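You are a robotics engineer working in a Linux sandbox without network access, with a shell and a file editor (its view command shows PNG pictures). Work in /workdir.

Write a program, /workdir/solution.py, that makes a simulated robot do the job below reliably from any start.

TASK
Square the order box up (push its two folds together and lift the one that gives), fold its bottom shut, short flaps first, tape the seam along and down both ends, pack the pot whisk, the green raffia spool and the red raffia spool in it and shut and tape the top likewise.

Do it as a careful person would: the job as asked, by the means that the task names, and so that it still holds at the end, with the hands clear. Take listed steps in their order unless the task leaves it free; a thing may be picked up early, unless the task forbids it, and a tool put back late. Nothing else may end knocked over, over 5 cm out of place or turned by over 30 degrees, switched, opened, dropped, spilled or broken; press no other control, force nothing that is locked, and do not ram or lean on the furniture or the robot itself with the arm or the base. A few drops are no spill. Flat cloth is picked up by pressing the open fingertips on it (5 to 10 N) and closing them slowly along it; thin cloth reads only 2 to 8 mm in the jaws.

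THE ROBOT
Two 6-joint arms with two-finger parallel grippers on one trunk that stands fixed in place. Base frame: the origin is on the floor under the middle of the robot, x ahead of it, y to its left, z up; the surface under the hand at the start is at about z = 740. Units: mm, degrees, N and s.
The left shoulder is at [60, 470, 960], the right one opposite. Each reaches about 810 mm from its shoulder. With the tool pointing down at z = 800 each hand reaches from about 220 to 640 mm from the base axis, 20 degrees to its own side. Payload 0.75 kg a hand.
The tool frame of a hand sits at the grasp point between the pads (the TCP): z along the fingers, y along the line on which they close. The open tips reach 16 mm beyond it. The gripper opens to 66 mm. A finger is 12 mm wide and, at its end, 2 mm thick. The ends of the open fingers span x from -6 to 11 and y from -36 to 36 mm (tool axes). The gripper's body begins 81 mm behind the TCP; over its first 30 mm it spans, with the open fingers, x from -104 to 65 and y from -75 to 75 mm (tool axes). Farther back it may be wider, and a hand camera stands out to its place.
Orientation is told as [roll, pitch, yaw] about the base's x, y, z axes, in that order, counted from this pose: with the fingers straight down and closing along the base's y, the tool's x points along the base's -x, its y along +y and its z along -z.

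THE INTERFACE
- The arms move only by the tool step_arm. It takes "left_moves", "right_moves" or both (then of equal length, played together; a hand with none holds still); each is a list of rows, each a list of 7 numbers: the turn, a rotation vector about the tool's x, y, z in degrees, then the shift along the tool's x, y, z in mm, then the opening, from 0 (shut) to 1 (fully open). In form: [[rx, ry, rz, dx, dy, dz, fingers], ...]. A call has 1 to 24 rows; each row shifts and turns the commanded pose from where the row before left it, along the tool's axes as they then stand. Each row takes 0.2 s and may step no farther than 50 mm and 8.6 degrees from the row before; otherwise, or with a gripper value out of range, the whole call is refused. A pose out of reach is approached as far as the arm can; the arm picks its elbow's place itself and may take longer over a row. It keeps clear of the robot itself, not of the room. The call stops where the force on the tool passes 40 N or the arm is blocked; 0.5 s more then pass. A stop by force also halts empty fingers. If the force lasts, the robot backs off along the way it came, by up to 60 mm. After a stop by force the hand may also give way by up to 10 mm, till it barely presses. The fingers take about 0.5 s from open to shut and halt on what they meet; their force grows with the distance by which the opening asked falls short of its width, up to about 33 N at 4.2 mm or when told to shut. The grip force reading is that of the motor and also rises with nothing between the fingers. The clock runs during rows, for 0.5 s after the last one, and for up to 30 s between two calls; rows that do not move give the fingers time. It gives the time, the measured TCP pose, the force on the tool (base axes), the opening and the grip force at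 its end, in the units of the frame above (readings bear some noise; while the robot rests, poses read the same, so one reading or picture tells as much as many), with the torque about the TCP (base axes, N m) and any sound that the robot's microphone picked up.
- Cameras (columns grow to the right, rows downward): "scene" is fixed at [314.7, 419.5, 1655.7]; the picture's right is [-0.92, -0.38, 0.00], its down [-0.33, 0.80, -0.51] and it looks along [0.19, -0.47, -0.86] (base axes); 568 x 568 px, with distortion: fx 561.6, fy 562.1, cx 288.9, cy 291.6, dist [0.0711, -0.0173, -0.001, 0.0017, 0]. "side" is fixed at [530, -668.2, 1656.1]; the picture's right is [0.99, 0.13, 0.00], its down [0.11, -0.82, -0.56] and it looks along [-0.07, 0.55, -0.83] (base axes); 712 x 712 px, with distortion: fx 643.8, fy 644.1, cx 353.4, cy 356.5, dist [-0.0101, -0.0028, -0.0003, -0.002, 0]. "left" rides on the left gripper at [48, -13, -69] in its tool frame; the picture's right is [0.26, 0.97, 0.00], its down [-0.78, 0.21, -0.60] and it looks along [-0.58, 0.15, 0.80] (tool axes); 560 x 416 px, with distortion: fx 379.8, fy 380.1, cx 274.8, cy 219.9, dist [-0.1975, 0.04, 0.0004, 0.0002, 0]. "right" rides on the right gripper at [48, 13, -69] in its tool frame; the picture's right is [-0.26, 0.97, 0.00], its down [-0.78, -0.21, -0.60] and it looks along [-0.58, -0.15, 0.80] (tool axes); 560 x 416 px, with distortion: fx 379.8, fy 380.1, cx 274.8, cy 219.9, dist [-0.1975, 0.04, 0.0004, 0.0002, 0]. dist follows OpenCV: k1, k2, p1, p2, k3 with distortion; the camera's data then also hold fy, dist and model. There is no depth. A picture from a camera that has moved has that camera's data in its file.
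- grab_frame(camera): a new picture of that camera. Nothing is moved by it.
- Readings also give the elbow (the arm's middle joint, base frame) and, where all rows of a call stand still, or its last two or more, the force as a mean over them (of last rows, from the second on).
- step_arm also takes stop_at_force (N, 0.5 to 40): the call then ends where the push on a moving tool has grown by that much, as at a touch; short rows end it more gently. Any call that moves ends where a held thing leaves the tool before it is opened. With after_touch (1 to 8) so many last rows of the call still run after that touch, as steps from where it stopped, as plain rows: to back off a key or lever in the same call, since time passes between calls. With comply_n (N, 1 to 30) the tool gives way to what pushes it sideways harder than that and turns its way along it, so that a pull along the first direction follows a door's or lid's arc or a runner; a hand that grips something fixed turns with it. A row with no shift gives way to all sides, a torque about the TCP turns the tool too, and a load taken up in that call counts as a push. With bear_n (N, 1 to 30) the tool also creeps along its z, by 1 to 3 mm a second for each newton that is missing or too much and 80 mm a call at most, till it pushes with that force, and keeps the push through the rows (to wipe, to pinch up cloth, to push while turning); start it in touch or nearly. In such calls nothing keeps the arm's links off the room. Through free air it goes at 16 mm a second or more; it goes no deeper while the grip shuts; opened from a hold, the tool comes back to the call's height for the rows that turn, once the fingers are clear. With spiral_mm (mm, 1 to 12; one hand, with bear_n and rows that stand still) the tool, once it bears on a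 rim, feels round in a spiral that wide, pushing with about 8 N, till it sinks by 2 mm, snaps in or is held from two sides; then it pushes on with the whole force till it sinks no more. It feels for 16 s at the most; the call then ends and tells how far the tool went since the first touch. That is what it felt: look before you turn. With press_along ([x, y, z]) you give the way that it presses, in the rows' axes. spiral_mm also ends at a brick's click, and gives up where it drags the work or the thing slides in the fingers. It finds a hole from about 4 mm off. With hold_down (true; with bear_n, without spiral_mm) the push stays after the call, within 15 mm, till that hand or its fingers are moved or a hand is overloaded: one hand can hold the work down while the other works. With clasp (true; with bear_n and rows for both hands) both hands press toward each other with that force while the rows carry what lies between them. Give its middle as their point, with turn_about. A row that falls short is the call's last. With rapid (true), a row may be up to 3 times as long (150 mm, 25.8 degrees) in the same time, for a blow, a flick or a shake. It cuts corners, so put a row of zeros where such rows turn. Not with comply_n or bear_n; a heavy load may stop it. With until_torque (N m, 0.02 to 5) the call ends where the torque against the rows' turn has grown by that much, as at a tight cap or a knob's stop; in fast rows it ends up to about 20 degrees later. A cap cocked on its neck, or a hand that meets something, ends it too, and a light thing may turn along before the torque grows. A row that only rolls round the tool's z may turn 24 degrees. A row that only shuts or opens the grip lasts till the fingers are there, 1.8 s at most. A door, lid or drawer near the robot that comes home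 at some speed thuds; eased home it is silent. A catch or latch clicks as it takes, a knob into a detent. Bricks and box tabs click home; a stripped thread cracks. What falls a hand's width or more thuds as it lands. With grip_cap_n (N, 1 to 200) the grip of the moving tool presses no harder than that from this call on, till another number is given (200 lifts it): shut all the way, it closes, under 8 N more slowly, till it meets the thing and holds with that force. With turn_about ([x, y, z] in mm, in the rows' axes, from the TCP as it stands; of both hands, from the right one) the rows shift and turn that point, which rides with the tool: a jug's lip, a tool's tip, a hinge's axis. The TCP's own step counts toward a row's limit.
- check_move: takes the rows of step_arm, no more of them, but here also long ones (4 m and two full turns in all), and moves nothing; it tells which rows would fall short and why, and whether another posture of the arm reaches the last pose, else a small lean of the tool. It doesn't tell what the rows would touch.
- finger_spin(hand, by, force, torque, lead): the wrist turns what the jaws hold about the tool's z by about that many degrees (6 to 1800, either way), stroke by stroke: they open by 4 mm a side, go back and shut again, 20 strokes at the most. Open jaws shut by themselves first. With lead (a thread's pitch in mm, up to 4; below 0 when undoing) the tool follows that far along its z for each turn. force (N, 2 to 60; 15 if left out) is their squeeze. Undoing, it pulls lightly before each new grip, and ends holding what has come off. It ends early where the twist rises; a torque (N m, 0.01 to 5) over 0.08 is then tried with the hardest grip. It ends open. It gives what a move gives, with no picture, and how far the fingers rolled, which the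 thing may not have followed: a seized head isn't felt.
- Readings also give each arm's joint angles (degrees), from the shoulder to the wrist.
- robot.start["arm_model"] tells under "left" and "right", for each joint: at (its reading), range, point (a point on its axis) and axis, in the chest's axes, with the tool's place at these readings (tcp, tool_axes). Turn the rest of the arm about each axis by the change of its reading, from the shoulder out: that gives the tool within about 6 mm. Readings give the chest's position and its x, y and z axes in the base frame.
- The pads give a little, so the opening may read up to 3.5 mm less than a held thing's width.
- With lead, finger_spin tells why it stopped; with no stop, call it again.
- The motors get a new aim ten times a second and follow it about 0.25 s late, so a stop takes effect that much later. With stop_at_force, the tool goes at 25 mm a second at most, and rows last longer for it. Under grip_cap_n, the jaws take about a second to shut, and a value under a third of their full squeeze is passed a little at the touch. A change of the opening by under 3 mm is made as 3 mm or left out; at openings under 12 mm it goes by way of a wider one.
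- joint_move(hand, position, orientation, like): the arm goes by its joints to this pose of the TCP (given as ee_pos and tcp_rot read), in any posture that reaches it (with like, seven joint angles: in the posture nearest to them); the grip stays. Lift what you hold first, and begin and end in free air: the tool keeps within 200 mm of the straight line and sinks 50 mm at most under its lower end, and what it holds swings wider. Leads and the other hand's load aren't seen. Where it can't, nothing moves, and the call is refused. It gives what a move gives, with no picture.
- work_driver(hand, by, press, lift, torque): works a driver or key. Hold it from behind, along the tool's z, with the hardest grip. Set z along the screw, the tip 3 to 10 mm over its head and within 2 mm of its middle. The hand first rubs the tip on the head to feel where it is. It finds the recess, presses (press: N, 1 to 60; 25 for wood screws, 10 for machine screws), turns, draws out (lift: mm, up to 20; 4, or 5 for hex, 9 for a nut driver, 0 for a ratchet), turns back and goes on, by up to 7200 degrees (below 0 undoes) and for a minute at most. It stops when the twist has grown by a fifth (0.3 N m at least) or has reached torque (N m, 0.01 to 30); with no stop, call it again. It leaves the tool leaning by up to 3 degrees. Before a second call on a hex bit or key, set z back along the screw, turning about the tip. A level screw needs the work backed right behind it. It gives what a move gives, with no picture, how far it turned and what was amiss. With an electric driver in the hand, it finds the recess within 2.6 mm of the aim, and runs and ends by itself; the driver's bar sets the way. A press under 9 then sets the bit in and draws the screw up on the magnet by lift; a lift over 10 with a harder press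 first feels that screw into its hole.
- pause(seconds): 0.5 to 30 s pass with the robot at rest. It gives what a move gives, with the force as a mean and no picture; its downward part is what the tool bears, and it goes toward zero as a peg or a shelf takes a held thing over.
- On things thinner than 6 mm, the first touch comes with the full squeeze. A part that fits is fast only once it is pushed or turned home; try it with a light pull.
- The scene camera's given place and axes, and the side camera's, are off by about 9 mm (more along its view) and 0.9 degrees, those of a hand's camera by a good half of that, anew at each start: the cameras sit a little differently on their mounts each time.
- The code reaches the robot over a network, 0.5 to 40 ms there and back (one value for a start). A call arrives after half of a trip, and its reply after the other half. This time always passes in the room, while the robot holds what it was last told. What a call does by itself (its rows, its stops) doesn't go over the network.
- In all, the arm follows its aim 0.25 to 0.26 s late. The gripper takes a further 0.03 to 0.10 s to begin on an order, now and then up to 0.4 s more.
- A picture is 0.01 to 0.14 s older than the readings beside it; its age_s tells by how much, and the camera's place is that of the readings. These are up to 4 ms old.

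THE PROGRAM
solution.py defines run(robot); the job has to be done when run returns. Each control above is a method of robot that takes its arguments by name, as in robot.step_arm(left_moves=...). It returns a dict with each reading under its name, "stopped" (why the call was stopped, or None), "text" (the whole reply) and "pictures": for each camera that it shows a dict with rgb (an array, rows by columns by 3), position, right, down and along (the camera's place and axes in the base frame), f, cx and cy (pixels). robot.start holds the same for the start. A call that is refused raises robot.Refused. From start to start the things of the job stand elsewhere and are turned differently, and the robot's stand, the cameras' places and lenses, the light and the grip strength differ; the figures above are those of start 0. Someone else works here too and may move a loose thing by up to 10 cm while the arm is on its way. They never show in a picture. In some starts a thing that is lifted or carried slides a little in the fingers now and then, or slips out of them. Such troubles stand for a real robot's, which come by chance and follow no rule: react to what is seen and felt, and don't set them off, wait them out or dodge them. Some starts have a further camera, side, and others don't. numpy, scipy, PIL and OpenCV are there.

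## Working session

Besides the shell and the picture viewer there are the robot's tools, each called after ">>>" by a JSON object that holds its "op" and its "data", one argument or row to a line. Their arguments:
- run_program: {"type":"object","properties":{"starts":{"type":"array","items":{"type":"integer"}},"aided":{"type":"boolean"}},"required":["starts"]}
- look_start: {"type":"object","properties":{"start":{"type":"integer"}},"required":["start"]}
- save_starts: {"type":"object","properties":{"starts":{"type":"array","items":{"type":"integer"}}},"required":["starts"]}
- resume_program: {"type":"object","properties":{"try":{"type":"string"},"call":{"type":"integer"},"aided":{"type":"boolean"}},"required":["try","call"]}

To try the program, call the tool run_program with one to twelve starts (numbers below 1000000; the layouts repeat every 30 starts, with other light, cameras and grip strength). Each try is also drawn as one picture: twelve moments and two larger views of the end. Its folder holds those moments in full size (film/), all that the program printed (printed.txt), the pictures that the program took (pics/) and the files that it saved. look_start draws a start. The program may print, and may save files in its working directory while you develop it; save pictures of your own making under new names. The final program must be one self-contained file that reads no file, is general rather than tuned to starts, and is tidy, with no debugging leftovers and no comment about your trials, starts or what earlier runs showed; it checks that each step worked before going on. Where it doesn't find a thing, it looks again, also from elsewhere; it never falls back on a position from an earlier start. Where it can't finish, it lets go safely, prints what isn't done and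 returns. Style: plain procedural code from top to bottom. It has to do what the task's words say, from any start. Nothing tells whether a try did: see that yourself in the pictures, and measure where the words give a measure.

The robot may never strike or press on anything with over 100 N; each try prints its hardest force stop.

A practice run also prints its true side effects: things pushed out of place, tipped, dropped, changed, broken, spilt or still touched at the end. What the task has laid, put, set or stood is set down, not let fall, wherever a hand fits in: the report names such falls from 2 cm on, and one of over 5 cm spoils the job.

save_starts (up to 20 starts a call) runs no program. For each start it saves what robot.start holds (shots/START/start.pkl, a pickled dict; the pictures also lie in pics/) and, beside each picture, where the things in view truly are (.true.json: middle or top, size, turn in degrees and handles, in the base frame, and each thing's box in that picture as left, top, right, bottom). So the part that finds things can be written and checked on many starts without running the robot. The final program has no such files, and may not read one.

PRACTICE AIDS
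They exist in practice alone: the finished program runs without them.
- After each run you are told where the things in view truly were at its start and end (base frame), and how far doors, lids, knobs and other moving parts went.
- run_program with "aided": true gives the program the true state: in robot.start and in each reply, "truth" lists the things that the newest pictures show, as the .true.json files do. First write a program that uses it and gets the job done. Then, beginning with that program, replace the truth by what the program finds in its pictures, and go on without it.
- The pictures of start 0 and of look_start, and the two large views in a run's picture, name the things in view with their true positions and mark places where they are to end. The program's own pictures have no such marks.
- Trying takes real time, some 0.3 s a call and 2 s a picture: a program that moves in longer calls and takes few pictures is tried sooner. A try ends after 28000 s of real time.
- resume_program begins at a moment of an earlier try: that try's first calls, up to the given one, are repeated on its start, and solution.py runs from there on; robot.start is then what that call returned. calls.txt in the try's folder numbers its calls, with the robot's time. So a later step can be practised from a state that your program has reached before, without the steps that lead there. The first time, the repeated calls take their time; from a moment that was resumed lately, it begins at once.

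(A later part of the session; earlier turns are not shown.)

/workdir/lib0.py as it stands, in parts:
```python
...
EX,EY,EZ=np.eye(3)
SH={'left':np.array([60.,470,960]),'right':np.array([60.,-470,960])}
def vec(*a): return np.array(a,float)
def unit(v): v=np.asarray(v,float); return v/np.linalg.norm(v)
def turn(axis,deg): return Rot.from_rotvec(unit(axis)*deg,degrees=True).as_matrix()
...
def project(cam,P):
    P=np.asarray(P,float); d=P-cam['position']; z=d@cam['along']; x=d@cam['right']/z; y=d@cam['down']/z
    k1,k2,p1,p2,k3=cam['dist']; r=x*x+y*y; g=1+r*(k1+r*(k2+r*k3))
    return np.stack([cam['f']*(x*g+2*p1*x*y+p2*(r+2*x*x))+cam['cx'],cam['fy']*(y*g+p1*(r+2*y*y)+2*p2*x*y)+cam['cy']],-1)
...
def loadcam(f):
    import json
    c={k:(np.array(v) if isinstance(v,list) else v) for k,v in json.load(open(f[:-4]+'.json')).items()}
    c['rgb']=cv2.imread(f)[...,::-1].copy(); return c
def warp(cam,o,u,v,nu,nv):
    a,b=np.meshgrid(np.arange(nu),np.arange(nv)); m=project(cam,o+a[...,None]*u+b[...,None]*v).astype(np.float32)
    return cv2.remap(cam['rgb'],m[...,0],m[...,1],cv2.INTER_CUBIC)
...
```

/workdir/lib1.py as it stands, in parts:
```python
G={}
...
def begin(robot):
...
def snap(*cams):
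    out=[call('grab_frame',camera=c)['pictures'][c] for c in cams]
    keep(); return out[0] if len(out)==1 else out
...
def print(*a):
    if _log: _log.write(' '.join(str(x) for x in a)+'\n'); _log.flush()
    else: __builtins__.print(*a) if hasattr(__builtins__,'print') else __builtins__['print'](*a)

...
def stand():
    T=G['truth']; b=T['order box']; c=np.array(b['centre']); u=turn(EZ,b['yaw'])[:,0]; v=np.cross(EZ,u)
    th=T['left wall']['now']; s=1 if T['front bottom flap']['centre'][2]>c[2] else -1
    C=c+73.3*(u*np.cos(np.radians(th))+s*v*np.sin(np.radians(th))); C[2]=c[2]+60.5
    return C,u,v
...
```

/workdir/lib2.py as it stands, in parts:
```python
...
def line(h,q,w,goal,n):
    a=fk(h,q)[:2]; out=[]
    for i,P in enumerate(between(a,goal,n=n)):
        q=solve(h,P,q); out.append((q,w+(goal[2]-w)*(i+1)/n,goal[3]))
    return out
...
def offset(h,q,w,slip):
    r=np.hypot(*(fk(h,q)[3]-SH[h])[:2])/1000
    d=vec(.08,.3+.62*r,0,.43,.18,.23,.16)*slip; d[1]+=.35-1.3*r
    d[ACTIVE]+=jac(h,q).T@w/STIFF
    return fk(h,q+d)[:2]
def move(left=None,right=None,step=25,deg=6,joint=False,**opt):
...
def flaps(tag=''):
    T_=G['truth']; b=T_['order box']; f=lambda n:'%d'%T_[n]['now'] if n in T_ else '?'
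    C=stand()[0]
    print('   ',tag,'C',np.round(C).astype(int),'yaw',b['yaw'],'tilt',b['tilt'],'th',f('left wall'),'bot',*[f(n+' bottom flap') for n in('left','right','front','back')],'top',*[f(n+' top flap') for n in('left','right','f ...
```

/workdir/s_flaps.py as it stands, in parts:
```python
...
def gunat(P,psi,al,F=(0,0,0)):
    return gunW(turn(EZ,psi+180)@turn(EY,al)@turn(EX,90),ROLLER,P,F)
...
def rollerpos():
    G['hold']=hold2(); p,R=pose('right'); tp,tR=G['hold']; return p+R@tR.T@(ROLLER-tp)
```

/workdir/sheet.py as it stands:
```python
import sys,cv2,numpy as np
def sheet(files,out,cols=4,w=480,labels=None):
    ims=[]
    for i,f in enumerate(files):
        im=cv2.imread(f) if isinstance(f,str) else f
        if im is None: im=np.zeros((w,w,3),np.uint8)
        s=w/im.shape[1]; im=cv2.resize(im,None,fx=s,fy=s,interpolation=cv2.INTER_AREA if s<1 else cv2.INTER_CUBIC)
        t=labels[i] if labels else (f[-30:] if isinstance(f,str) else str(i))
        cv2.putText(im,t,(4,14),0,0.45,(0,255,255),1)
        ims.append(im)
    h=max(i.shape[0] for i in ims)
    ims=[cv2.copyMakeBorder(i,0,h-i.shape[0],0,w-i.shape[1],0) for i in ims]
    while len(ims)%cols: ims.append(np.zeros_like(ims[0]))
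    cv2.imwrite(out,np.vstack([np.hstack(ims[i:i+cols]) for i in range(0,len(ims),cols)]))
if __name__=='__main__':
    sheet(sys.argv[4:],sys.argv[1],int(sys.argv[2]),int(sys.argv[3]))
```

>>> {"op": "resume_program", "data": {
  "try": "028_start10",
  "call": 201,
  "aided": true
}}

```text
start 10: the program crashed; ended at 249 s after 4 calls; force stops 0; side effects: order whisk on the floor; order gun is still touched; picture: runs/030_start10/film.png
truly, at the start (base frame, mm): order box middle [475.0, -135.0, 742.0], turned -90.0 degrees; pot whisk middle [382.0, 158.0, 764.0], turned 151.0 degrees; order box inside top [420.0, -135.0, 818.0], turned -90.0 degrees; green raffia spool middle [630.0, 189.0, 768.0], turned -151.0 degrees; red raffia spool middle [559.0, 273.0, 768.0], turned -26.0 degrees; order box left bottom flap middle [380.0, -72.0, 748.0], turned to 0.0 degrees (shut 90.0, open 0.0); order box front bottom flap middle [376.0, -135.0, 742.0], turned to 0.0 degrees (shut 90.0, open 0.0); order box left wall middle [475.0, -72.0, 748.0], turned to 2.0 degrees (shut 90.0, open 0.0); order box back bottom flap middle [376.0, -285.0, 751.0], turned to 0.0 degrees (shut 90.0, open 0.0); order box back wall middle [475.0, -285.0, 751.0], turned to 178.0 degrees (shut 90.0, open 0.0); order box left top flap middle [570.0, -72.0, 748.0], turned to 0.0 degrees (shut 90.0, open 0.0); order box front top flap middle [574.0, -135.0, 742.0], turned to 0.0 degrees (shut 90.0, open 0.0); order box right bottom flap middle [380.0, -348.0, 744.0], turned to -0.0 degrees (shut 90.0, open 0.0); order box right wall middle [475.0, -348.0, 744.0], turned to 2.0 degrees (shut 90.0, open 0.0); order box back top flap middle [574.0, -285.0, 751.0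], turned to 0.0 degrees (shut 90.0, open 0.0); order box right top flap middle [570.0, -348.0, 744.0], turned to -0.0 degrees (shut 90.0, open 0.0)
truly, at the end (base frame, mm): order box middle [337.0, -122.0, 876.0], turned -55.0 degrees; order box inside top [400.0, -79.0, 931.0], turned -55.0 degrees; green raffia spool middle [630.0, 189.0, 768.0], turned -151.0 degrees; red raffia spool middle [559.0, 273.0, 768.0], turned -26.0 degrees; red tape gun middle [395.0, -52.0, 1158.0], turned 134.0 degrees; order box left bottom flap middle [343.0, 1.0, 933.0], turned to 90.0 degrees (shut 90.0, open 0.0); order box left wall middle [323.0, 34.0, 876.0], turned to 87.4 degrees (shut 90.0, open 0.0); order box front bottom flap middle [369.0, -101.0, 937.0], turned to 90.1 degrees (shut 90.0, open 0.0); order box back bottom flap middle [436.0, -62.0, 937.0], turned to 90.3 degrees (shut 90.0, open 0.0); order box left top flap middle [323.0, 34.0, 782.0], turned to -0.5 degrees (shut 90.0, open 0.0); order box back wall middle [467.0, -40.0, 876.0], turned to 92.6 degrees (shut 90.0, open 0.0); order box right bottom flap middle [461.0, -164.0, 933.0], turned to 90.0 degrees (shut 90.0, open 0.0); order box front top flap middle [338.0, -121.0, 778.0], turned to 2.0 degrees (shut 90.0, open 0.0); order box back top flap middle [467.0, -41.0, 778.0], turned to 1.2 degrees (shut 90.0, open 0.0); order box right wall middle [481.0, -196.0, 876.0], turned to 87.4 degrees (shut 90.0, open 0.0)
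truly, parts that move: order box left bottom flap turns from 90 (shut) to 0 (open) degrees: 0 at the start, 0 to 90 on the way, 90 at the end; order box front bottom flap turns from 90 (shut) to 0 (open) degrees: 0 at the start, 0 to 90.1 on the way, 90.1 at the end; order box left wall turns from 90 (shut) to 0 (open) degrees: 2 at the start, 2 to 87.4 on the way, 87.4 at the end; order box back bottom flap turns from 90 (shut) to 0 (open) degrees: 0 at the start, 0 to 90.3 on the way, 90.3 at the end; order box back wall turns from 90 (shut) to 0 (open) degrees: 178 at the start, 92.6 to 178 on the way, 92.6 at the end; order box left top flap turns from 90 (shut) to 0 (open) degrees: 0 at the start, -0.5 to 0 on the way, -0.5 at the end; order box front top flap turns from 90 (shut) to 0 (open) degrees: 0 at the start, 0 to 2 on the way, 2 at the end; order box right bottom flap turns from 90 (shut) to 0 (open) degrees: -0 at the start, -0 to 90 on the way, 90 at the end
Traceback (most recent call last):
  File "solution.py", line 306, in run
    move(right=gunat(P+t*s+EZ*z,psi,al,t*2),step=10,deg=3); snap('side'); hold2('off %d'%al); flaps()
    ~~~~^^^^^^^^^^^^^^^^^^^^^^^^^^^^^^^^^^^^^^^^^^^^^^^^^^
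  File "solution.py", line 238, in move
    for q,w,g in(curve if joint else line)(h,*state[h],seg[h],n):
                ~~~~~~~~~~~~~~~~~~~~~~~~~~^^^^^^^^^^^^^^^^^^^^^^
  File "solution.py", line 218, in line
    q=solve(h,P,q); out.append((q,w+(goal[2]-w)*(i+1)/n,goal[3]))
  File "solution.py", line 144, in solve
    if c is None: raise RuntimeError('reach %s %s'%(h,P[0]))
                  ^^^^^^^^^^^^^^^^^^^^^^^^^^^^^^^^^^^^^^^^^^
RuntimeError: reach right [ 405.7  -50.8 1235.9]
```

```bash
cd /workdir; ./L 200; ./Y 4 380 - side all 330 10 1000 170
```

```text
/workdir/runs/030_start10/
resumed 028_start10/state/246.2.pkl 0.3 246.3
#206 off 100 roller [ 351.    2. 1019.] a [-14.  14. -98.] c [-82. -58.   3.] rel [-2. 53. -1.] F [-5. -6. -8.] q [51 23 33 -2 87 20]
     C [399 -83 936] yaw -55.0 tilt 90 th 87 bot 90 90 90 90 top 0 0 2 1
   #207 heard: snap
#208 off 100 roller [ 347.    9. 1028.] a [-13.  13. -98.] c [-81. -58.   3.] rel [-1. 53.  0.] F [ -9. -10. -14.] q [52 28 22 -2 93 20]
     C [399 -83 936] yaw -55.0 tilt 90 th 87 bot 90 90 90 90 top 0 0 2 1
```

```bash
cd /workdir
cat > e1.py <<'E'
def run(robot):
    begin(robot); C,u,v=stand(); t=-u; psi=np.degrees(np.arctan2(t[1],t[0])); O=C+EZ*2.5
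    e=np.zeros(3)
    def K(s,z,al,fs=0,fz=0): return gunat(O+t*s+EZ*z-e,psi,al,t*fs+EZ*fz)
    def rep(tag,*c):
        snap('side',*c); g=G['truth']['red tape gun']; P=rollerpos(); C2,u2,v2=stand(); d=P-C2-EZ*2.5
        print('   >>',tag,'s %.0f v %.0f z %.0f'%(-d@u2,d@v2,d[2])); flaps(); return P
    move(right=[K(-185,10,100),K(-180,-55,120)],step=12); e=rep('near')-(O-t*180-EZ*55); print(e)
    move(right=[K(-165,-65,120),K(-153,-65,120,5)],step=8); rep('5N')
    move(right=K(-153,-65,120,9),step=8); rep('9N')
    move(right=K(-153,-35,120,9,3),step=6); rep('up')
    move(right=K(-153,-5,120,9,3),step=6); rep('up')
    move(right=[K(-149,8,115,8,-3),K(-141,12,110,5,-8)],step=6); rep('corner')
    move(right=[K(-110,12,95,5,-11)],step=6); rep('top')
    move(right=[K(-50,12,70,5,-11)],step=8); rep('top','scene')
E
./mk s_flaps.py e1.py
```

```text
(no output)
```

>>> {"op": "resume_program", "data": {
  "try": "026_start10",
  "call": 154,
  "aided": true
}}

```text
start 10: the program ran to its end; ended at 233 s after 17 calls; force stops 0; side effects: order whisk on the floor; order box back bottom is still touched; order box front bottom is still touched; order gun is still touched; picture: runs/031_start10/film.png
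truly, at the start (base frame, mm): order box middle [475.0, -135.0, 742.0], turned -90.0 degrees; pot whisk middle [382.0, 158.0, 764.0], turned 151.0 degrees; order box inside top [420.0, -135.0, 818.0], turned -90.0 degrees; green raffia spool middle [630.0, 189.0, 768.0], turned -151.0 degrees; red raffia spool middle [559.0, 273.0, 768.0], turned -26.0 degrees; order box left bottom flap middle [380.0, -72.0, 748.0], turned to 0.0 degrees (shut 90.0, open 0.0); order box front bottom flap middle [376.0, -135.0, 742.0], turned to 0.0 degrees (shut 90.0, open 0.0); order box left wall middle [475.0, -72.0, 748.0], turned to 2.0 degrees (shut 90.0, open 0.0); order box back bottom flap middle [376.0, -285.0, 751.0], turned to 0.0 degrees (shut 90.0, open 0.0); order box back wall middle [475.0, -285.0, 751.0], turned to 178.0 degrees (shut 90.0, open 0.0); order box left top flap middle [570.0, -72.0, 748.0], turned to 0.0 degrees (shut 90.0, open 0.0); order box front top flap middle [574.0, -135.0, 742.0], turned to 0.0 degrees (shut 90.0, open 0.0); order box right bottom flap middle [380.0, -348.0, 744.0], turned to -0.0 degrees (shut 90.0, open 0.0); order box right wall middle [475.0, -348.0, 744.0], turned to 2.0 degrees (shut 90.0, open 0.0); order box back top flap middle [574.0, -285.0, 751.0], turned to 0.0 degrees (shut 90.0, open 0.0); order box right top flap middle [570.0, -348.0, 744.0], turned to -0.0 degrees (shut 90.0, open 0.0)
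truly, at the end (base frame, mm): order box middle [336.0, -123.0, 876.0], turned -55.0 degrees; order box inside top [399.0, -79.0, 931.0], turned -55.0 degrees; green raffia spool middle [630.0, 189.0, 768.0], turned -151.0 degrees; red raffia spool middle [559.0, 273.0, 768.0], turned -26.0 degrees; order box left bottom flap middle [342.0, 1.0, 933.0], turned to 90.0 degrees (shut 90.0, open 0.0); order box front bottom flap middle [367.0, -101.0, 937.0], turned to 90.3 degrees (shut 90.0, open 0.0); order box back bottom flap middle [435.0, -63.0, 937.0], turned to 90.3 degrees (shut 90.0, open 0.0); red tape gun middle [420.0, -106.0, 1101.0], turned -69.0 degrees; order box left wall middle [322.0, 33.0, 876.0], turned to 87.4 degrees (shut 90.0, open 0.0); order box back wall middle [466.0, -41.0, 876.0], turned to 92.6 degrees (shut 90.0, open 0.0); order box right bottom flap middle [460.0, -164.0, 933.0], turned to 90.0 degrees (shut 90.0, open 0.0); order box left top flap middle [322.0, 33.0, 781.0], turned to -0.5 degrees (shut 90.0, open 0.0); order box front top flap middle [338.0, -121.0, 778.0], turned to 3.6 degrees (shut 90.0, open 0.0); order box back top flap middle [466.0, -41.0, 778.0], turned to 0.5 degrees (shut 90.0, open 0.0); order box right wall middle [480.0, -196.0, 876.0], turned to 87.4 degrees (shut 90.0, open 0.0); order box right top flap middle [480.0, -197.0, 781.0], turned to -0.6 degrees (shut 90.0, open 0.0)
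truly, parts that move: order box left bottom flap turns from 90 (shut) to 0 (open) degrees: 0 at the start, 0 to 90 on the way, 90 at the end; order box front bottom flap turns from 90 (shut) to 0 (open) degrees: 0 at the start, 0 to 90.3 on the way, 90.3 at the end; order box left wall turns from 90 (shut) to 0 (open) degrees: 2 at the start, 2 to 87.5 on the way, 87.4 at the end; order box back bottom flap turns from 90 (shut) to 0 (open) degrees: 0 at the start, 0 to 90.3 on the way, 90.3 at the end; order box back wall turns from 90 (shut) to 0 (open) degrees: 178 at the start, 92.5 to 178 on the way, 92.6 at the end; order box left top flap turns from 90 (shut) to 0 (open) degrees: 0 at the start, -0.5 to 0 on the way, -0.5 at the end; order box front top flap turns from 90 (shut) to 0 (open) degrees: 0 at the start, 0 to 4.4 on the way, 3.6 at the end; order box right bottom flap turns from 90 (shut) to 0 (open) degrees: -0 at the start, -0 to 90 on the way, 90 at the end
```

```bash
cd /workdir; ./L 200; ./Y 4 380 - side all 470 -190 930 130
```

```text
/workdir/runs/031_start10/
resumed 026_start10/state/212.4.pkl 0.1 212.4
#159  roller [ 490. -240.  879.] a [-33.  36. -87.] c [-80. -59.   5.] rel [ 0. 55.  0.] F [-1.  0.  0.] q [  1  26  68  42  76 -32]
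   >> near s -181 v -14 z -60
     C [397 -84 936] yaw -55.0 tilt 90 th 87 bot 90 90 90 90 top 0 0 4 0
[-10.4  -8.9  -4.5]
#161  roller [ 493. -204.  864.] a [-29.  37. -89.] c [-81. -59.   2.] rel [ 2. 54.  2.] F [19. -1. -4.] q [  4  24  73  44  70 -33]
   >> 5N s -153 v 10 z -75
     C [397 -84 936] yaw -55.0 tilt 90 th 87 bot 90 90 90 90 top 0 0 4 0
#163  roller [ 492. -204.  862.] a [-26.  34. -90.] c [-78. -63.  -2.] rel [ 2. 55.  6.] F [-9. -6. -6.] q [  4  24  73  46  71 -35]
   >> 9N s -153 v 9 z -77
     C [397 -84 936] yaw -55.0 tilt 90 th 87 bot 90 90 90 90 top 0 0 4 0
   #164 heard: rip
#165  roller [ 479. -217.  896.] a [-29.  28. -92.] c [-64. -77.  -3.] rel [-4. 50. 15.] F [-13.  -4. -10.] q [  4  25  65  47  77 -30]
   >> up s -157 v -9 z -43
     C [397 -84 936] yaw -55.0 tilt 90 th 87 bot 90 90 90 90 top 0 0 4 0
#167  roller [ 478. -217.  920.] a [-32.  29. -90.] c [-65. -76.  -1.] rel [-10.  44.  20.] F [22. -5. -3.] q [  4  22  67  47  73 -20]
   >> up s -156 v -10 z -19
     C [397 -84 936] yaw -55.0 tilt 90 th 87 bot 90 90 90 90 top 0 0 4 0
   #168 heard: rip
#169  roller [ 489. -209.  928.] a [-21.  21. -96.] c [-81. -59.   5.] rel [-8. 45. 19.] F [20. -2.  0.] q [11 13 74 32 62 -4]
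   >> corner s -155 v 3 z -11
     C [398 -84 936] yaw -55.0 tilt 90 th 87 bot 90 90 90 90 top 0 0 4 0
#171  roller [ 482. -212.  923.] a [  -5.   -6. -100.] c [-77. -63.   8.] rel [-9. 44. 19.] F [13. -6. -6.] q [26  7 76  9 56  4]
   >> top s -154 v -4 z -16
     C [397 -84 936] yaw -55.0 tilt 90 th 87 bot 90 90 90 90 top 0 0 4 0
   #172 heard: snap
#174  roller [ 408. -119.  951.] a [ 14. -35. -93.] c [-79. -61.  12.] rel [-9. 39. 20.] F [-2. -9.  3.] q [ 60  12  68 -34  65  38]
   >> top s -35 v -12 z 12
     C [398 -84 936] yaw -55.0 tilt 90 th 87 bot 90 90 90 90 top 0 0 3 0
```

View /workdir/v/a.png

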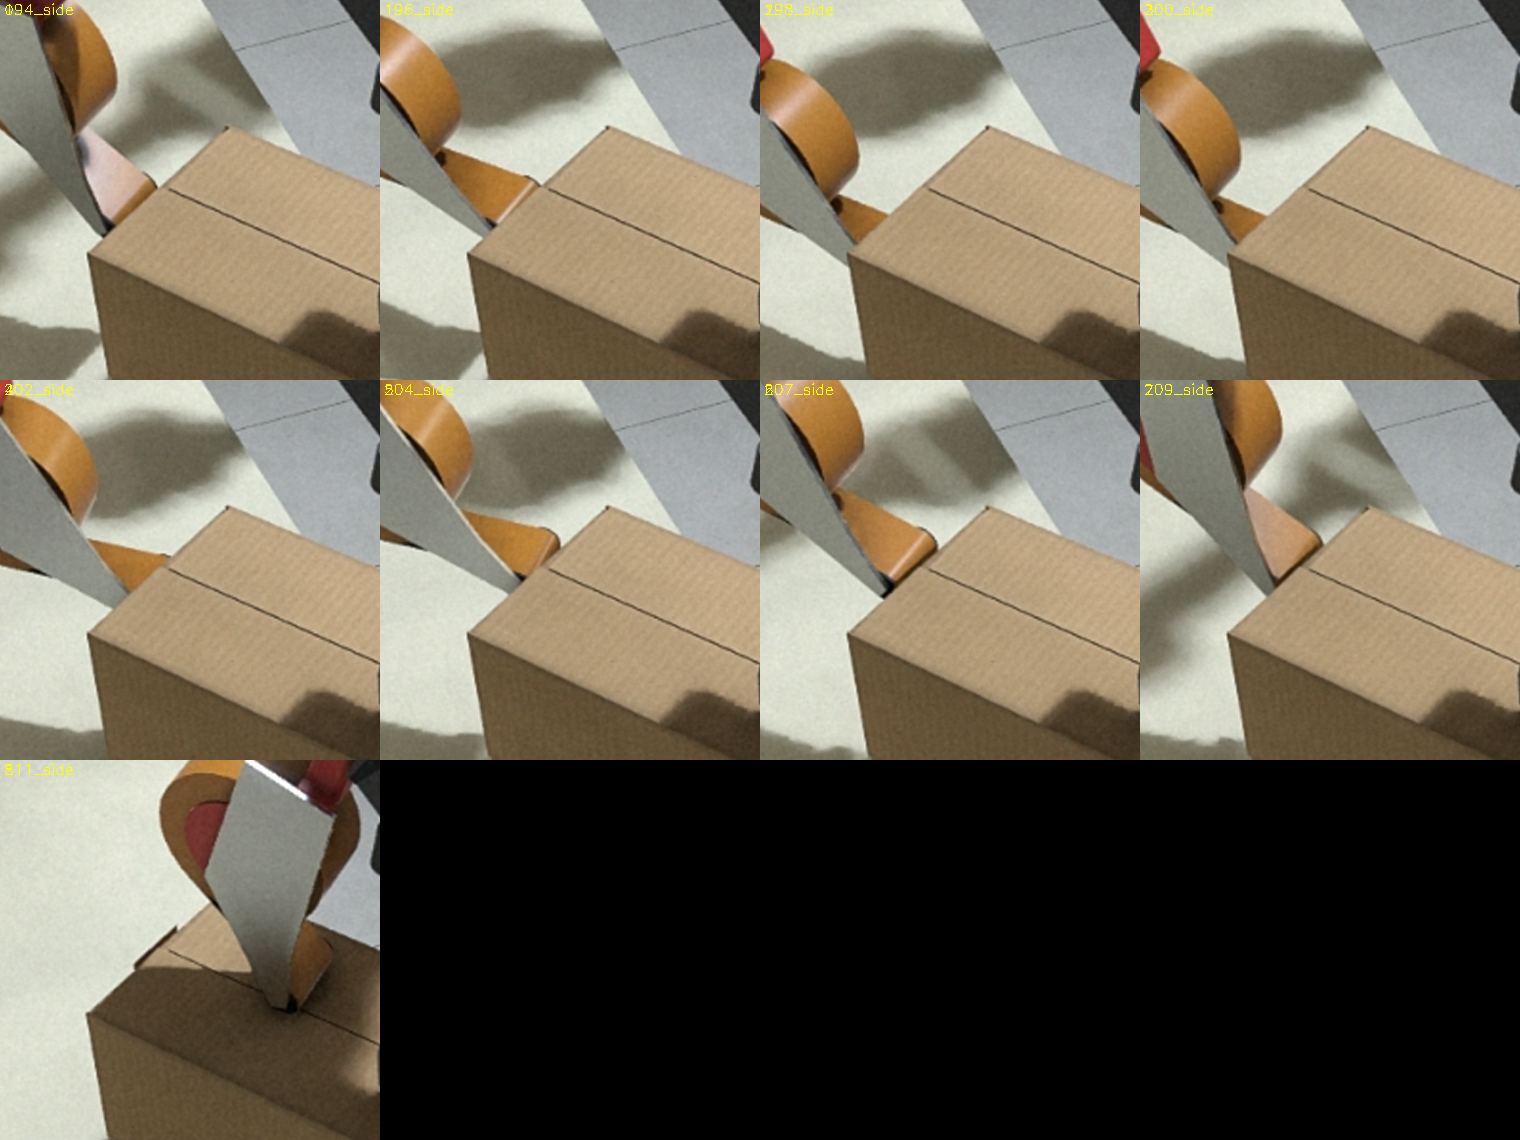

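```bash
cd /workdir; ./Y 1 700 - scene -1 470 -190 900 130; python3 -c "
from lib0 import *
import glob
for c in('scene','side'): print(loadcam(sorted(glob.glob('runs/031_start10/pics/*_%s.png'%c))[-1])['position'])"
```

```text
[ 275.  -574.7 1598.8]
[ 670.7  492.3 1569.5]
```

View /workdir/v/a.png

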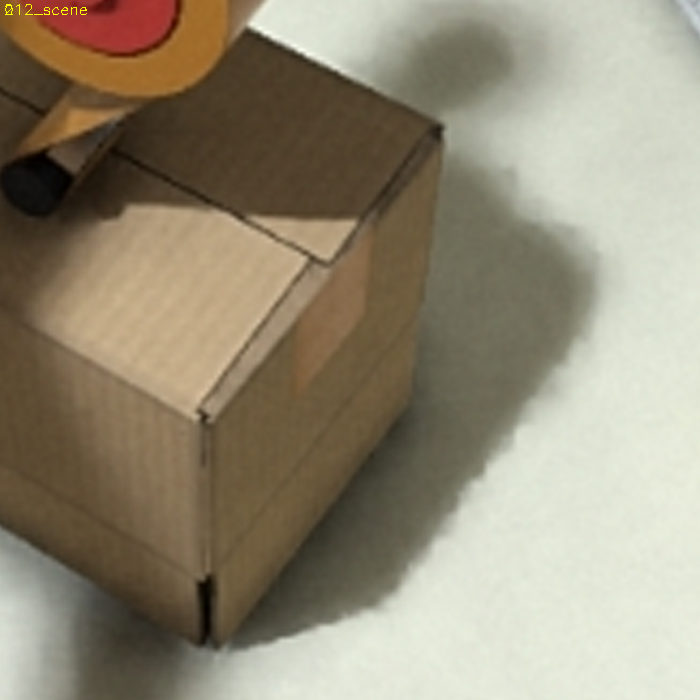

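```bash
cd /workdir
cat > t1.py <<'E'
from lib0 import *
import json,glob
from sheet import sheet
ims=[]
for s in range(30):
    T={}
    for f in glob.glob('shots/%d/pics/*.true.json'%s):
        j=json.load(open(f))
        for t in j if isinstance(j,list) else j.get('things',[]): T[t['name']]=t
    cs=[loadcam(f) for f in sorted(glob.glob('shots/%d/pics/000_s*.png'%s))]
    k=5.; W_=[warp(c,vec(1000,650,740),-EY*k,-EX*k,310,190).astype(float) for c in cs]
    im=np.max(W_,0).astype(np.uint8)[...,::-1].copy()
    px=lambda p:(int((650-p[1])/k),int((1000-p[0])/k))
    for n,t in T.items():
        c=np.array(t['centre']); u=turn(EZ,t['yaw'])[:,0]; v=np.cross(EZ,u)
        if n=='order box': cv2.polylines(im,[np.array([px(c+u*a+v*b) for a,b in((-137,-133),(287,-133),(287,133),(-137,133))])],True,(255,0,0))
        if 'whisk' in n and 'goal' not in n: cv2.line(im,px(c-u*123),px(c+u*123),(255,0,255),2)
        if 'spool' in n and 'goal' not in n: cv2.circle(im,px(c),5,(255,255,0),1)
        if 'gun' in n: cv2.line(im,px(c-u*150),px(c+u*150),(0,0,255),2)
    for x in(200,400,600): cv2.line(im,px((x,650)),px((x,600)),(0,255,0))
    for y in(-400,0,400): cv2.line(im,px((50,y)),px((100,y)),(0,255,0))
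    ims.append(im)
sheet(ims,'v/a.png',5,310)
E
rm v/a.png; python3 t1.py
```

```text
Traceback (most recent call last):
  File "/workdir/t1.py", line 15, in <module>
    c=np.array(t['centre']); u=turn(EZ,t['yaw'])[:,0]; v=np.cross(EZ,u)
               ~^^^^^^^^^^
KeyError: 'centre'
```

View /workdir/v/a.png

```text
The path /workdir/v/a.png does not exist. Please provide a valid path.
```

```bash
cd /workdir; sed -i "s/    for n,t in T.items():/    for n,t in T.items():\n        if 'centre' not in t: continue/" t1.py; python3 t1.py
```

```text
Traceback (most recent call last):
  File "/workdir/t1.py", line 16, in <module>
    c=np.array(t['centre']); u=turn(EZ,t['yaw'])[:,0]; v=np.cross(EZ,u)
                                       ~^^^^^^^
KeyError: 'yaw'
```

View /workdir/v/a.png

```text
The path /workdir/v/a.png does not exist. Please provide a valid path.
```

```bash
cd /workdir; sed -i "s/t\['yaw'\]/t.get('yaw',0)/" t1.py; python3 t1.py && ls v
```

```text
a.png
b.png
```

View /workdir/v/a.png

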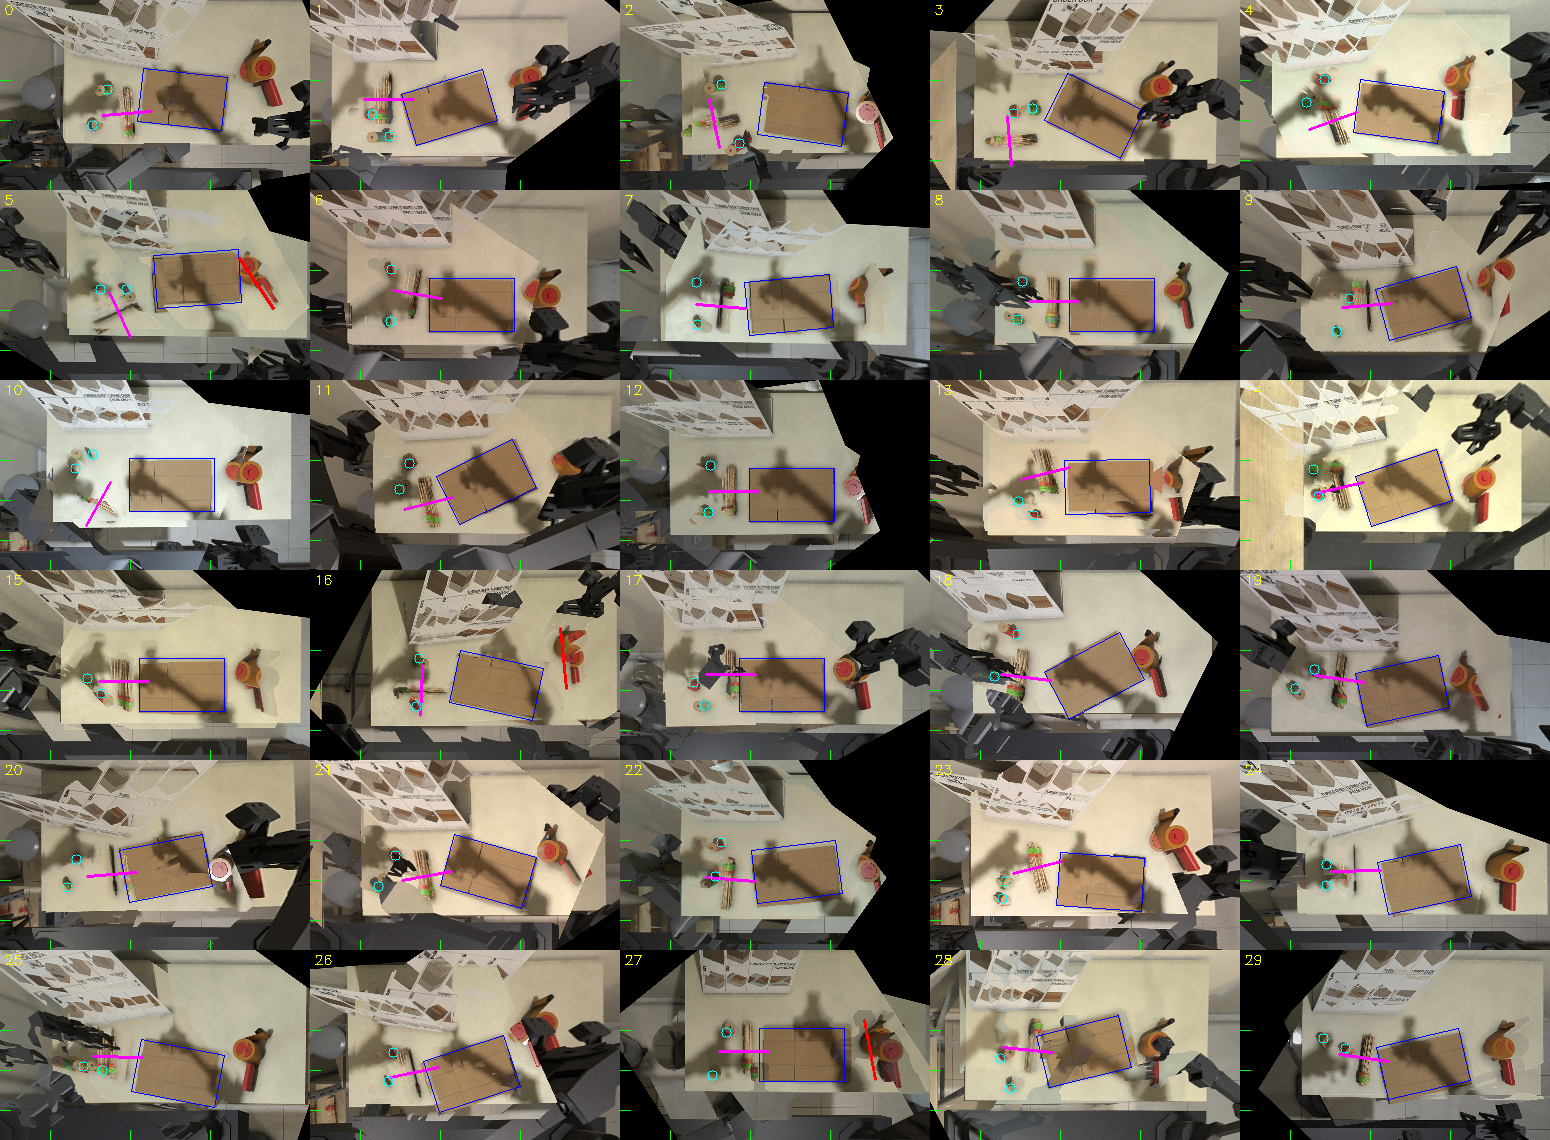

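```bash
cd /workdir; cat > truths.py <<'E'
from lib0 import *
import json,glob
def truths(s):
    T={}
    for f in glob.glob('/workdir/shots/%d/pics/*.true.json'%s):
        j=json.load(open(f))
        for t in j if isinstance(j,list) else j.get('things',[]): T[t['name']]=t
    return T
E
cat > t1.py <<'E'
from truths import *
for s in range(30):
    T=truths(s); b=T['order box']; c=np.array(b['centre']); u=turn(EZ,b['yaw'])[:,0]; v=np.cross(EZ,u)
    w=T['pot whisk']; a=turn(EZ,w['yaw'])[:,1]; wc=np.array(w['centre']); ends=[wc+a*k for k in np.linspace(-123,123,13)]
    gap=min(-(e-c)@u-137.5-24 for e in ends if abs((e-c)@v)<150) if any(abs((e-c)@v)<150 for e in ends) else 999
    L=c-u*137.5-v*40; R=c+u*287
    sp=[T[k]['centre'][:2] for k in('green raffia spool','red raffia spool')]
    print(s,'box',np.int_(c[:2]),int(b['yaw']),'rL %d rR %d'%(np.hypot(*(L-SH['left'])[:2]),np.hypot(*(R-SH['right'])[:2])),'| whisk',np.int_(wc[:2]),'dir %d'%((w['yaw']+180)%180-90),'ymin %d gap %d'%(min(e[1] for e in ends)-24,gap),'r %d'%np.hypot(*(wc-SH['left'])[:2]),'| spools',np.int_(sp).ravel(),'r',[int(np.hypot(p[0]-60,p[1]-470)) for p in sp])
print({k:v for k,v in T.items() if 'box ' not in k or 'inside' in k})
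E
python3 t1.py
```

```text
0 box [ 511 -188] -96 rL 669 rR 421 | whisk [432  15] dir 4 ymin -17 gap 25 r 587 | spools [552 115 372 189] r [606, 419]
1 box [440  24] -73 rL 444 rR 513 | whisk [502 256] dir 0 ymin 231 gap 36 r 491 | spools [316 254 427 340] r [334, 389]
2 box [ 439 -192] -98 rL 631 rR 339 | whisk [381 177] dir -78 ymin 32 gap 80 r 434 | spools [577 145 285  51] r [610, 475]
3 box [ 455 -102] -116 rL 601 rR 290 | whisk [297 252] dir -85 ymin 105 gap 999 r 322 | spools [457 136 433 234] r [518, 441]
4 box [452 -71] -98 rL 545 rR 370 | whisk [396 185] dir 20 ymin 118 gap 55 r 440 | spools [489 318 603 228] r [455, 594]
5 box [ 548 -264] -86 rL 742 rR 514 | whisk [374  50] dir -65 ymin -85 gap 49 r 524 | spools [505 148 501  16] r [549, 632]
6 box [425 -85] -90 rL 529 rR 377 | whisk [478 112] dir -9 ymin 68 gap 22 r 550 | spools [341 249 601 241] r [357, 587]
7 box [ 418 -122] -85 rL 551 rR 388 | whisk [418 147] dir -5 ymin 112 gap 85 r 482 | spools [327 262 539 269] r [338, 519]
8 box [ 425 -185] -90 rL 611 rR 365 | whisk [443  30] dir 0 ymin 5 gap 53 r 583 | spools [351 214 544 189] r [387, 559]
9 box [ 411 -194] -74 rL 608 rR 430 | whisk [423  17] dir 4 ymin -15 gap 20 r 580 | spools [293 166 457 101] r [383, 542]
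10 box [ 475 -135] -90 rL 599 rR 417 | whisk [382 158] dir 61 ymin 26 gap 41 r 448 | spools [630 189 559 273] r [635, 536]
11 box [ 458 -164] -64 rL 608 rR 526 | whisk [383  57] dir 14 ymin 3 gap 44 r 524 | spools [451 203 581 151] r [473, 610]
12 box [ 425 -135] -90 rL 569 rR 368 | whisk [443  80] dir 0 ymin 55 gap 53 r 546 | spools [340 206 574 199] r [384, 581]
13 box [ 465 -161] -89 rL 612 rR 410 | whisk [532  70] dir 14 ymin 16 gap 40 r 618 | spools [391 210 322 134] r [420, 426]
14 box [435 -99] -72 rL 538 rR 473 | whisk [460 154] dir 14 ymin 100 gap 68 r 509 | spools [552 282 416 258] r [526, 414]
15 box [ 425 -185] -90 rL 611 rR 365 | whisk [443  30] dir 0 ymin 5 gap 53 r 583 | spools [457 211 383 145] r [474, 458]
16 box [ 437 -208] -102 rL 648 rR 317 | whisk [393  94] dir 88 ymin -52 gap 3 r 502 | spools [556 105 320 120] r [615, 436]
17 box [425 -85] -90 rL 529 rR 377 | whisk [477  95] dir 0 ymin 70 gap 18 r 560 | spools [321 227 437 285] r [356, 419]
18 box [ 436 -108] -62 rL 549 rR 522 | whisk [463 170] dir -7 ymin 131 gap 83 r 502 | spools [468 328 677 214] r [432, 668]
19 box [383 -88] -78 rL 501 rR 395 | whisk [457 151] dir -8 ymin 109 gap 49 r 509 | spools [409 374 501 277] r [361, 481]
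20 box [ 442 -106] -79 rL 549 rR 444 | whisk [429  90] dir 5 ymin 55 gap 20 r 529 | spools [365 313 504 270] r [343, 486]
21 box [ 462 -169] -106 rL 637 rR 323 | whisk [421  66] dir 10 ymin 20 gap 35 r 541 | spools [369 306 524 221] r [349, 526]
22 box [ 432 -159] -83 rL 589 rR 407 | whisk [404  93] dir -5 ymin 58 gap 66 r 510 | spools [419 173 588 145] r [465, 620]
23 box [ 395 -129] -94 rL 550 rR 319 | whisk [461 111] dir 14 ymin 57 gap 44 r 538 | spools [391 274 310 290] r [384, 308]
24 box [ 386 -200] -78 rL 602 rR 385 | whisk [445  71] dir 1 ymin 44 gap 87 r 554 | spools [374 219 477 218] r [401, 487]
25 box [ 398 -167] -101 rL 591 rR 284 | whisk [465  60] dir -1 ymin 33 gap 52 r 576 | spools [416 233 396 138] r [427, 472]
26 box [357 -87] -72 rL 489 rR 401 | whisk [386 128] dir 12 ymin 78 gap 29 r 472 | spools [344 257 489 235] r [355, 489]
27 box [ 475 -185] -90 rL 639 rR 415 | whisk [493  30] dir 0 ymin 5 gap 53 r 617 | spools [375 186 587 119] r [424, 633]
28 box [474 -47] -76 rL 521 rR 504 | whisk [501 158] dir -6 ymin 121 gap 9 r 540 | spools [309 250 457 297] r [332, 433]
29 box [ 415 -194] -77 rL 609 rR 419 | whisk [461  30] dir -8 ymin -11 gap 31 r 595 | spools [557 232 508 122] r [551, 567]
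{'order box': {'name': 'order box', 'centre': [415.0, -194.0, 742.0], 'size': [275.0, 121.0, 4.0], 'yaw': -77.0, 'tilt': 0, 'foot_top_z': [740.0, 743.0], 'box': [-36, 9, 117, 129]}, 'pot whisk': {'name': 'pot whisk', 'centre': [461.0, 30.0, 764.0], 'size': [48.0, 246.0, 48.0], 'yaw': -98.0, 'tilt': 0, 'foot_top_z': [739.0, 788.0], 'box': [120, 64, 219, 254]}, 'order box inside': {'name': 'order box inside', 'top': [362.0, -206.0, 818.0], 'size': [263.0, 138.0], 'yaw': -77.0}, 'green raffia spool': {'name': 'green raffia spool', 'centre': [557.0, 232.0, 768.0], 'size': [52.0, 52.0, 56.0], 'yaw': -121.0, 'tilt': 0, 'foot_top_z': [740.0, 796.0], 'box': [277, 242, 317, 296]}, 'red raffia spool': {'name': 'red raffia spool', 'centre': [508.0, 122.0, 768.0], 'size': [52.0, 52.0, 56.0], 'yaw': -80.0, 'tilt': 0, 'foot_top_z': [740.0, 796.0], 'box': [205, 193, 250, 252]}}
```

```bash
cd /workdir
python3 - <<'E'
import json
j=json.load(open('/workdir/shots/0/pics/000_left.true.json'))
for t in (j if isinstance(j,list) else j['things']): print(t)
E
```

```text
{'name': 'order box', 'centre': [511.0, -188.0, 742.0], 'size': [275.0, 121.0, 4.0], 'yaw': -96.0, 'tilt': 0, 'foot_top_z': [740.0, 743.0]}
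{'name': 'pot whisk', 'centre': [432.0, 15.0, 764.0], 'size': [48.0, 246.0, 48.0], 'yaw': -86.0, 'tilt': 0, 'foot_top_z': [739.0, 788.0], 'box': [134, -27, 210, 247]}
{'name': 'order box inside', 'top': [457.0, -182.0, 818.0], 'size': [263.0, 138.0], 'yaw': -96.0}
{'name': 'green raffia spool', 'centre': [552.0, 115.0, 768.0], 'size': [52.0, 52.0, 56.0], 'yaw': -164.0, 'tilt': 0, 'foot_top_z': [740.0, 796.0], 'box': [227, 213, 279, 285]}
{'name': 'red raffia spool', 'centre': [372.0, 189.0, 768.0], 'size': [52.0, 52.0, 56.0], 'yaw': 163.0, 'tilt': 0, 'foot_top_z': [740.0, 796.0], 'box': [347, 64, 428, 148]}
{'name': 'order box left bottom flap', 'centre': [423.0, -116.0, 748.0], 'handles': [[391.0, -137.0, 749.0]], 'moves': 'turns', 'axis': [-0.11, -0.99, 0.03], 'pivot': [461.0, -120.0, 748.0], 'now': 0.0, 'shut_open': [90.0, 0.0], 'box': [-37, 7, 121, 147]}
{'name': 'order box back bottom flap', 'centre': [397.0, -327.0, 751.0], 'handles': [[363.0, -368.0, 751.0]], 'moves': 'turns', 'axis': [-0.11, -0.99, 0.0], 'pivot': [435.0, -331.0, 751.0], 'now': 0.0, 'shut_open': [90.0, 0.0]}
{'name': 'order box front bottom flap', 'centre': [413.0, -178.0, 742.0], 'handles': [[388.0, -130.0, 742.0]], 'moves': 'turns', 'axis': [0.11, 0.99, 0.0], 'pivot': [451.0, -182.0, 742.0], 'now': 0.0, 'shut_open': [90.0, 0.0], 'box': [-37, -1, 124, 143]}
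{'name': 'order box right bottom flap', 'centre': [394.0, -389.0, 744.0], 'handles': [[367.0, -362.0, 744.0]], 'moves': 'turns', 'axis': [0.11, 0.99, -0.03], 'pivot': [432.0, -394.0, 744.0], 'now': -0.0, 'shut_open': [90.0, 0.0]}
{'name': 'order box back wall', 'centre': [495.0, -337.0, 751.0], 'moves': 'turns', 'axis': [-0.99, 0.11, 0.0], 'pivot': [481.0, -474.0, 749.0], 'now': 178.0, 'shut_open': [90.0, 0.0], 'box': [-38, 123, -27, 172]}
{'name': 'order box left wall', 'centre': [518.0, -126.0, 748.0], 'moves': 'turns', 'axis': [-0.99, 0.11, 0.0], 'pivot': [510.0, -201.0, 749.0], 'now': 2.0, 'shut_open': [90.0, 0.0], 'box': [-38, 91, 103, 171]}
{'name': 'order box right wall', 'centre': [488.0, -400.0, 744.0], 'moves': 'turns', 'axis': [-0.99, 0.11, 0.0], 'pivot': [496.0, -325.0, 743.0], 'now': 2.0, 'shut_open': [90.0, 0.0]}
{'name': 'order box back top flap', 'centre': [593.0, -348.0, 751.0], 'handles': [[623.0, -351.0, 751.0]], 'moves': 'turns', 'axis': [0.11, 0.99, 0.0], 'pivot': [555.0, -344.0, 751.0], 'now': 0.0, 'shut_open': [90.0, 0.0]}
{'name': 'order box front top flap', 'centre': [609.0, -199.0, 742.0], 'handles': [[639.0, -202.0, 742.0]], 'moves': 'turns', 'axis': [-0.11, -0.99, 0.0], 'pivot': [571.0, -195.0, 742.0], 'now': 0.0, 'shut_open': [90.0, 0.0]}
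{'name': 'order box left top flap', 'centre': [612.0, -136.0, 748.0], 'handles': [[642.0, -139.0, 748.0]], 'moves': 'turns', 'axis': [0.11, 0.99, -0.03], 'pivot': [574.0, -132.0, 748.0], 'now': 0.0, 'shut_open': [90.0, 0.0]}
{'name': 'order box right top flap', 'centre': [583.0, -410.0, 744.0], 'handles': [[612.0, -413.0, 744.0]], 'moves': 'turns', 'axis': [-0.11, -0.99, 0.03], 'pivot': [545.0, -406.0, 744.0], 'now': -0.0, 'shut_open': [90.0, 0.0]}
```

```bash
cd /workdir; cat >> truths.py <<'E'
def corners(t,T):
    n=t['name']
    if 'centre' not in t: return None
    c=np.array(t['centre'])
    if 'spool' in n:
        a=np.linspace(0,6.283,24); return np.array([c+vec(26*np.cos(x),26*np.sin(x),z) for x in a for z in(-28,28)])
    if 'flap' in n:
        ax=unit(t['axis']); e=unit(c-np.array(t['pivot'])); w=73 if('left' in n or 'right' in n) else 135.5
        w-=4*(w<100)
        return np.array([c+ax*w*i+e*34.5*j+np.cross(ax,e)*1.75*k for i in(-1,1) for j in(-1,1) for k in(-1,1)])
def truecam(cam,things,R0=None):
    T={t['name']:t for t in things}; H,Wd=cam['rgb'].shape[:2]; data=[]
    for t in things:
        P=corners(t,T)
        if P is None or 'box' not in t: continue
        b=np.array(t['box'],float)
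        if b[0]>2 and b[1]>2 and b[2]<Wd-2 and b[3]<H-2: data.append((P,b))
    def mk(x):
        R=Rot.from_rotvec(x[:3],degrees=True).as_matrix(); c=dict(cam); c['position']=cam['position']+x[3:]
        for k in('right','down','along'): c[k]=R@cam[k]
        return c
    def res(x):
        c=mk(x); return np.concatenate([np.r_[project(c,P).min(0),project(c,P).max(0)]-b for P,b in data]+[x[3:]/30,x[:3]/10])
    if len(data)<2: return None
    s=least_squares(res,np.zeros(6),loss='soft_l1'); return s.x,np.abs(s.fun[:-6]).mean(),len(data),mk(s.x)
E
cat > t1.py <<'E'
from truths import *
for s in range(0,30,2):
    for h in ('left','right','scene'):
        f='shots/%d/pics/000_%s.png'%(s,h); j=json.load(open(f[:-4]+'.true.json')); r=truecam(loadcam(f),j if isinstance(j,list) else j['things'])
        if r: print(s,h,r[0],'%.1f'%r[1],r[2],end=' | ')
    print()
E
python3 t1.py
```

```text
0 left [  3.6  -2.4  -0.8 -12.7 -12.8 -12.7] 0.2 2 | 0 right [ 1.6 -3.5 -1.7 -8.7 -4.5 -8.7] 16.9 4 | 0 scene [  0.4  -0.4   0.2  -7.6  -4.2 -19. ] 6.9 8 | 
2 right [  21.2    0.5    7.5   15.  -149.   -29.7] 24.9 3 | 2 scene [  1.7  -0.1   1.4  -0.9  -9.6 -17. ] 10.0 9 | 
4 left [ 0.  -1.3  2.4 -3.7  7.2 -8.5] 0.2 2 | 4 right [-1.3 14.2 -5.5 72.1 34.  95.1] 11.6 3 | 4 scene [-0.3  0.4 -0.4  9.   3.7  1.6] 3.0 8 | 
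6 left [ -2.3   0.2   1.5 -16.5   1.7   4.7] 8.6 3 | 6 right [-0.3  3.3  1.5 -4.   0.1 -2.2] 9.5 6 | 6 scene [-0.6  0.2  0.5  8.1  8.3  4.4] 3.0 8 | 
8 left [-35.6  -2.2 -17.8  -6.8 231.6 -49.8] 18.8 2 | 8 right [ -1.3  -0.1   1.3  12.  -19.2  28.2] 21.0 3 | 8 scene [  0.5   0.3   0.3  14.5 -16.1  16.3] 9.3 9 | 
10 left [ -0.5  -1.6   0.6 -13.5   6.7  -2.7] 0.2 2 | 10 right [-1.   0.6 -0.3  3.8 23.8 -2.9] 15.4 5 | 10 scene [ -0.3  -1.2  -0.5  -2.5  -7.4 -14.1] 10.7 10 | 
12 left [  3.3  -2.4  -0.9 -14.7  -6.9   0.6] 0.2 2 | 12 right [  36.1   -0.7   20.6   29.6 -371.7  -55.5] 16.0 3 | 12 scene [  0.5  -0.1   0.7   5.6 -13.4   1. ] 9.7 10 | 
14 left [  2.   -3.   -2.4  -0.9  -2.8 -12.5] 0.3 2 | 14 right [  0.9   5.1   5.7  26.5 -48.6  41.1] 27.0 3 | 14 scene [  0.7   0.3   0.5   0.5  -2.7 -10.2] 9.7 9 | 
16 right [ 16.   -3.6   3.9 -21.3 -90.7   5.2] 21.4 3 | 16 scene [-0.8 -1.   0.   3.1  2.1  3.5] 3.4 8 | 
18 left [-2.3 -2.5  3.9 -4.3  0.3 -7.2] 0.0 2 | 18 right [  7.8   5.9   3.3  18.2 -53.6  56.7] 23.9 4 | 18 scene [  0.3   0.9  -0.1  11.2 -14.   -3.9] 9.0 9 | 
20 left [  3.5  -7.7  -0.9 -32.3 -13.3 -23.5] 0.5 2 | 20 right [  50.7    4.    41.3  183.4 -342.  -163.8] 25.1 3 | 20 scene [  0.1  -0.   -1.4   3.    4.6 -19.9] 2.7 8 | 
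22 left [-0.5 -1.4 -1.2 -0.4  4.  -4.5] 0.2 2 | 22 right [  3.9   8.6   4.7   8.7 -19.8 151.3] 20.0 3 | 22 scene [-0.3 -1.2  0.1 11.6  0.7 -7. ] 10.6 10 | 
24 left [-1.9  0.1  1.5 -8.1 -5.4 -8.7] 0.1 2 | 24 right [  3.1   4.8   8.2  15.5 -51.   38.6] 20.8 3 | 24 scene [-0.   0.5 -0.2  4.7 -8.  -9.9] 11.7 10 | 
26 left [ -4.3  -3.5  -0.7 -20.1  26.8  -6.2] 5.9 4 | 26 right [-14.4  19.1  -4.8 112.2 105.3  31.7] 19.4 3 | 26 scene [ 0.4 -0.5  0.2 -3.7  4.8 -5.7] 3.5 8 | 
28 left [-36.2  16.7  -4.9  93.8 192.1 -45. ] 11.7 3 | 28 right [ -4.9   2.6   4.4  -0.2   6.1 -11.1] 17.3 5 | 28 scene [ -3.5  -1.   -0.1  -2.8  35.2 -50. ] 4.4 6 | 
```

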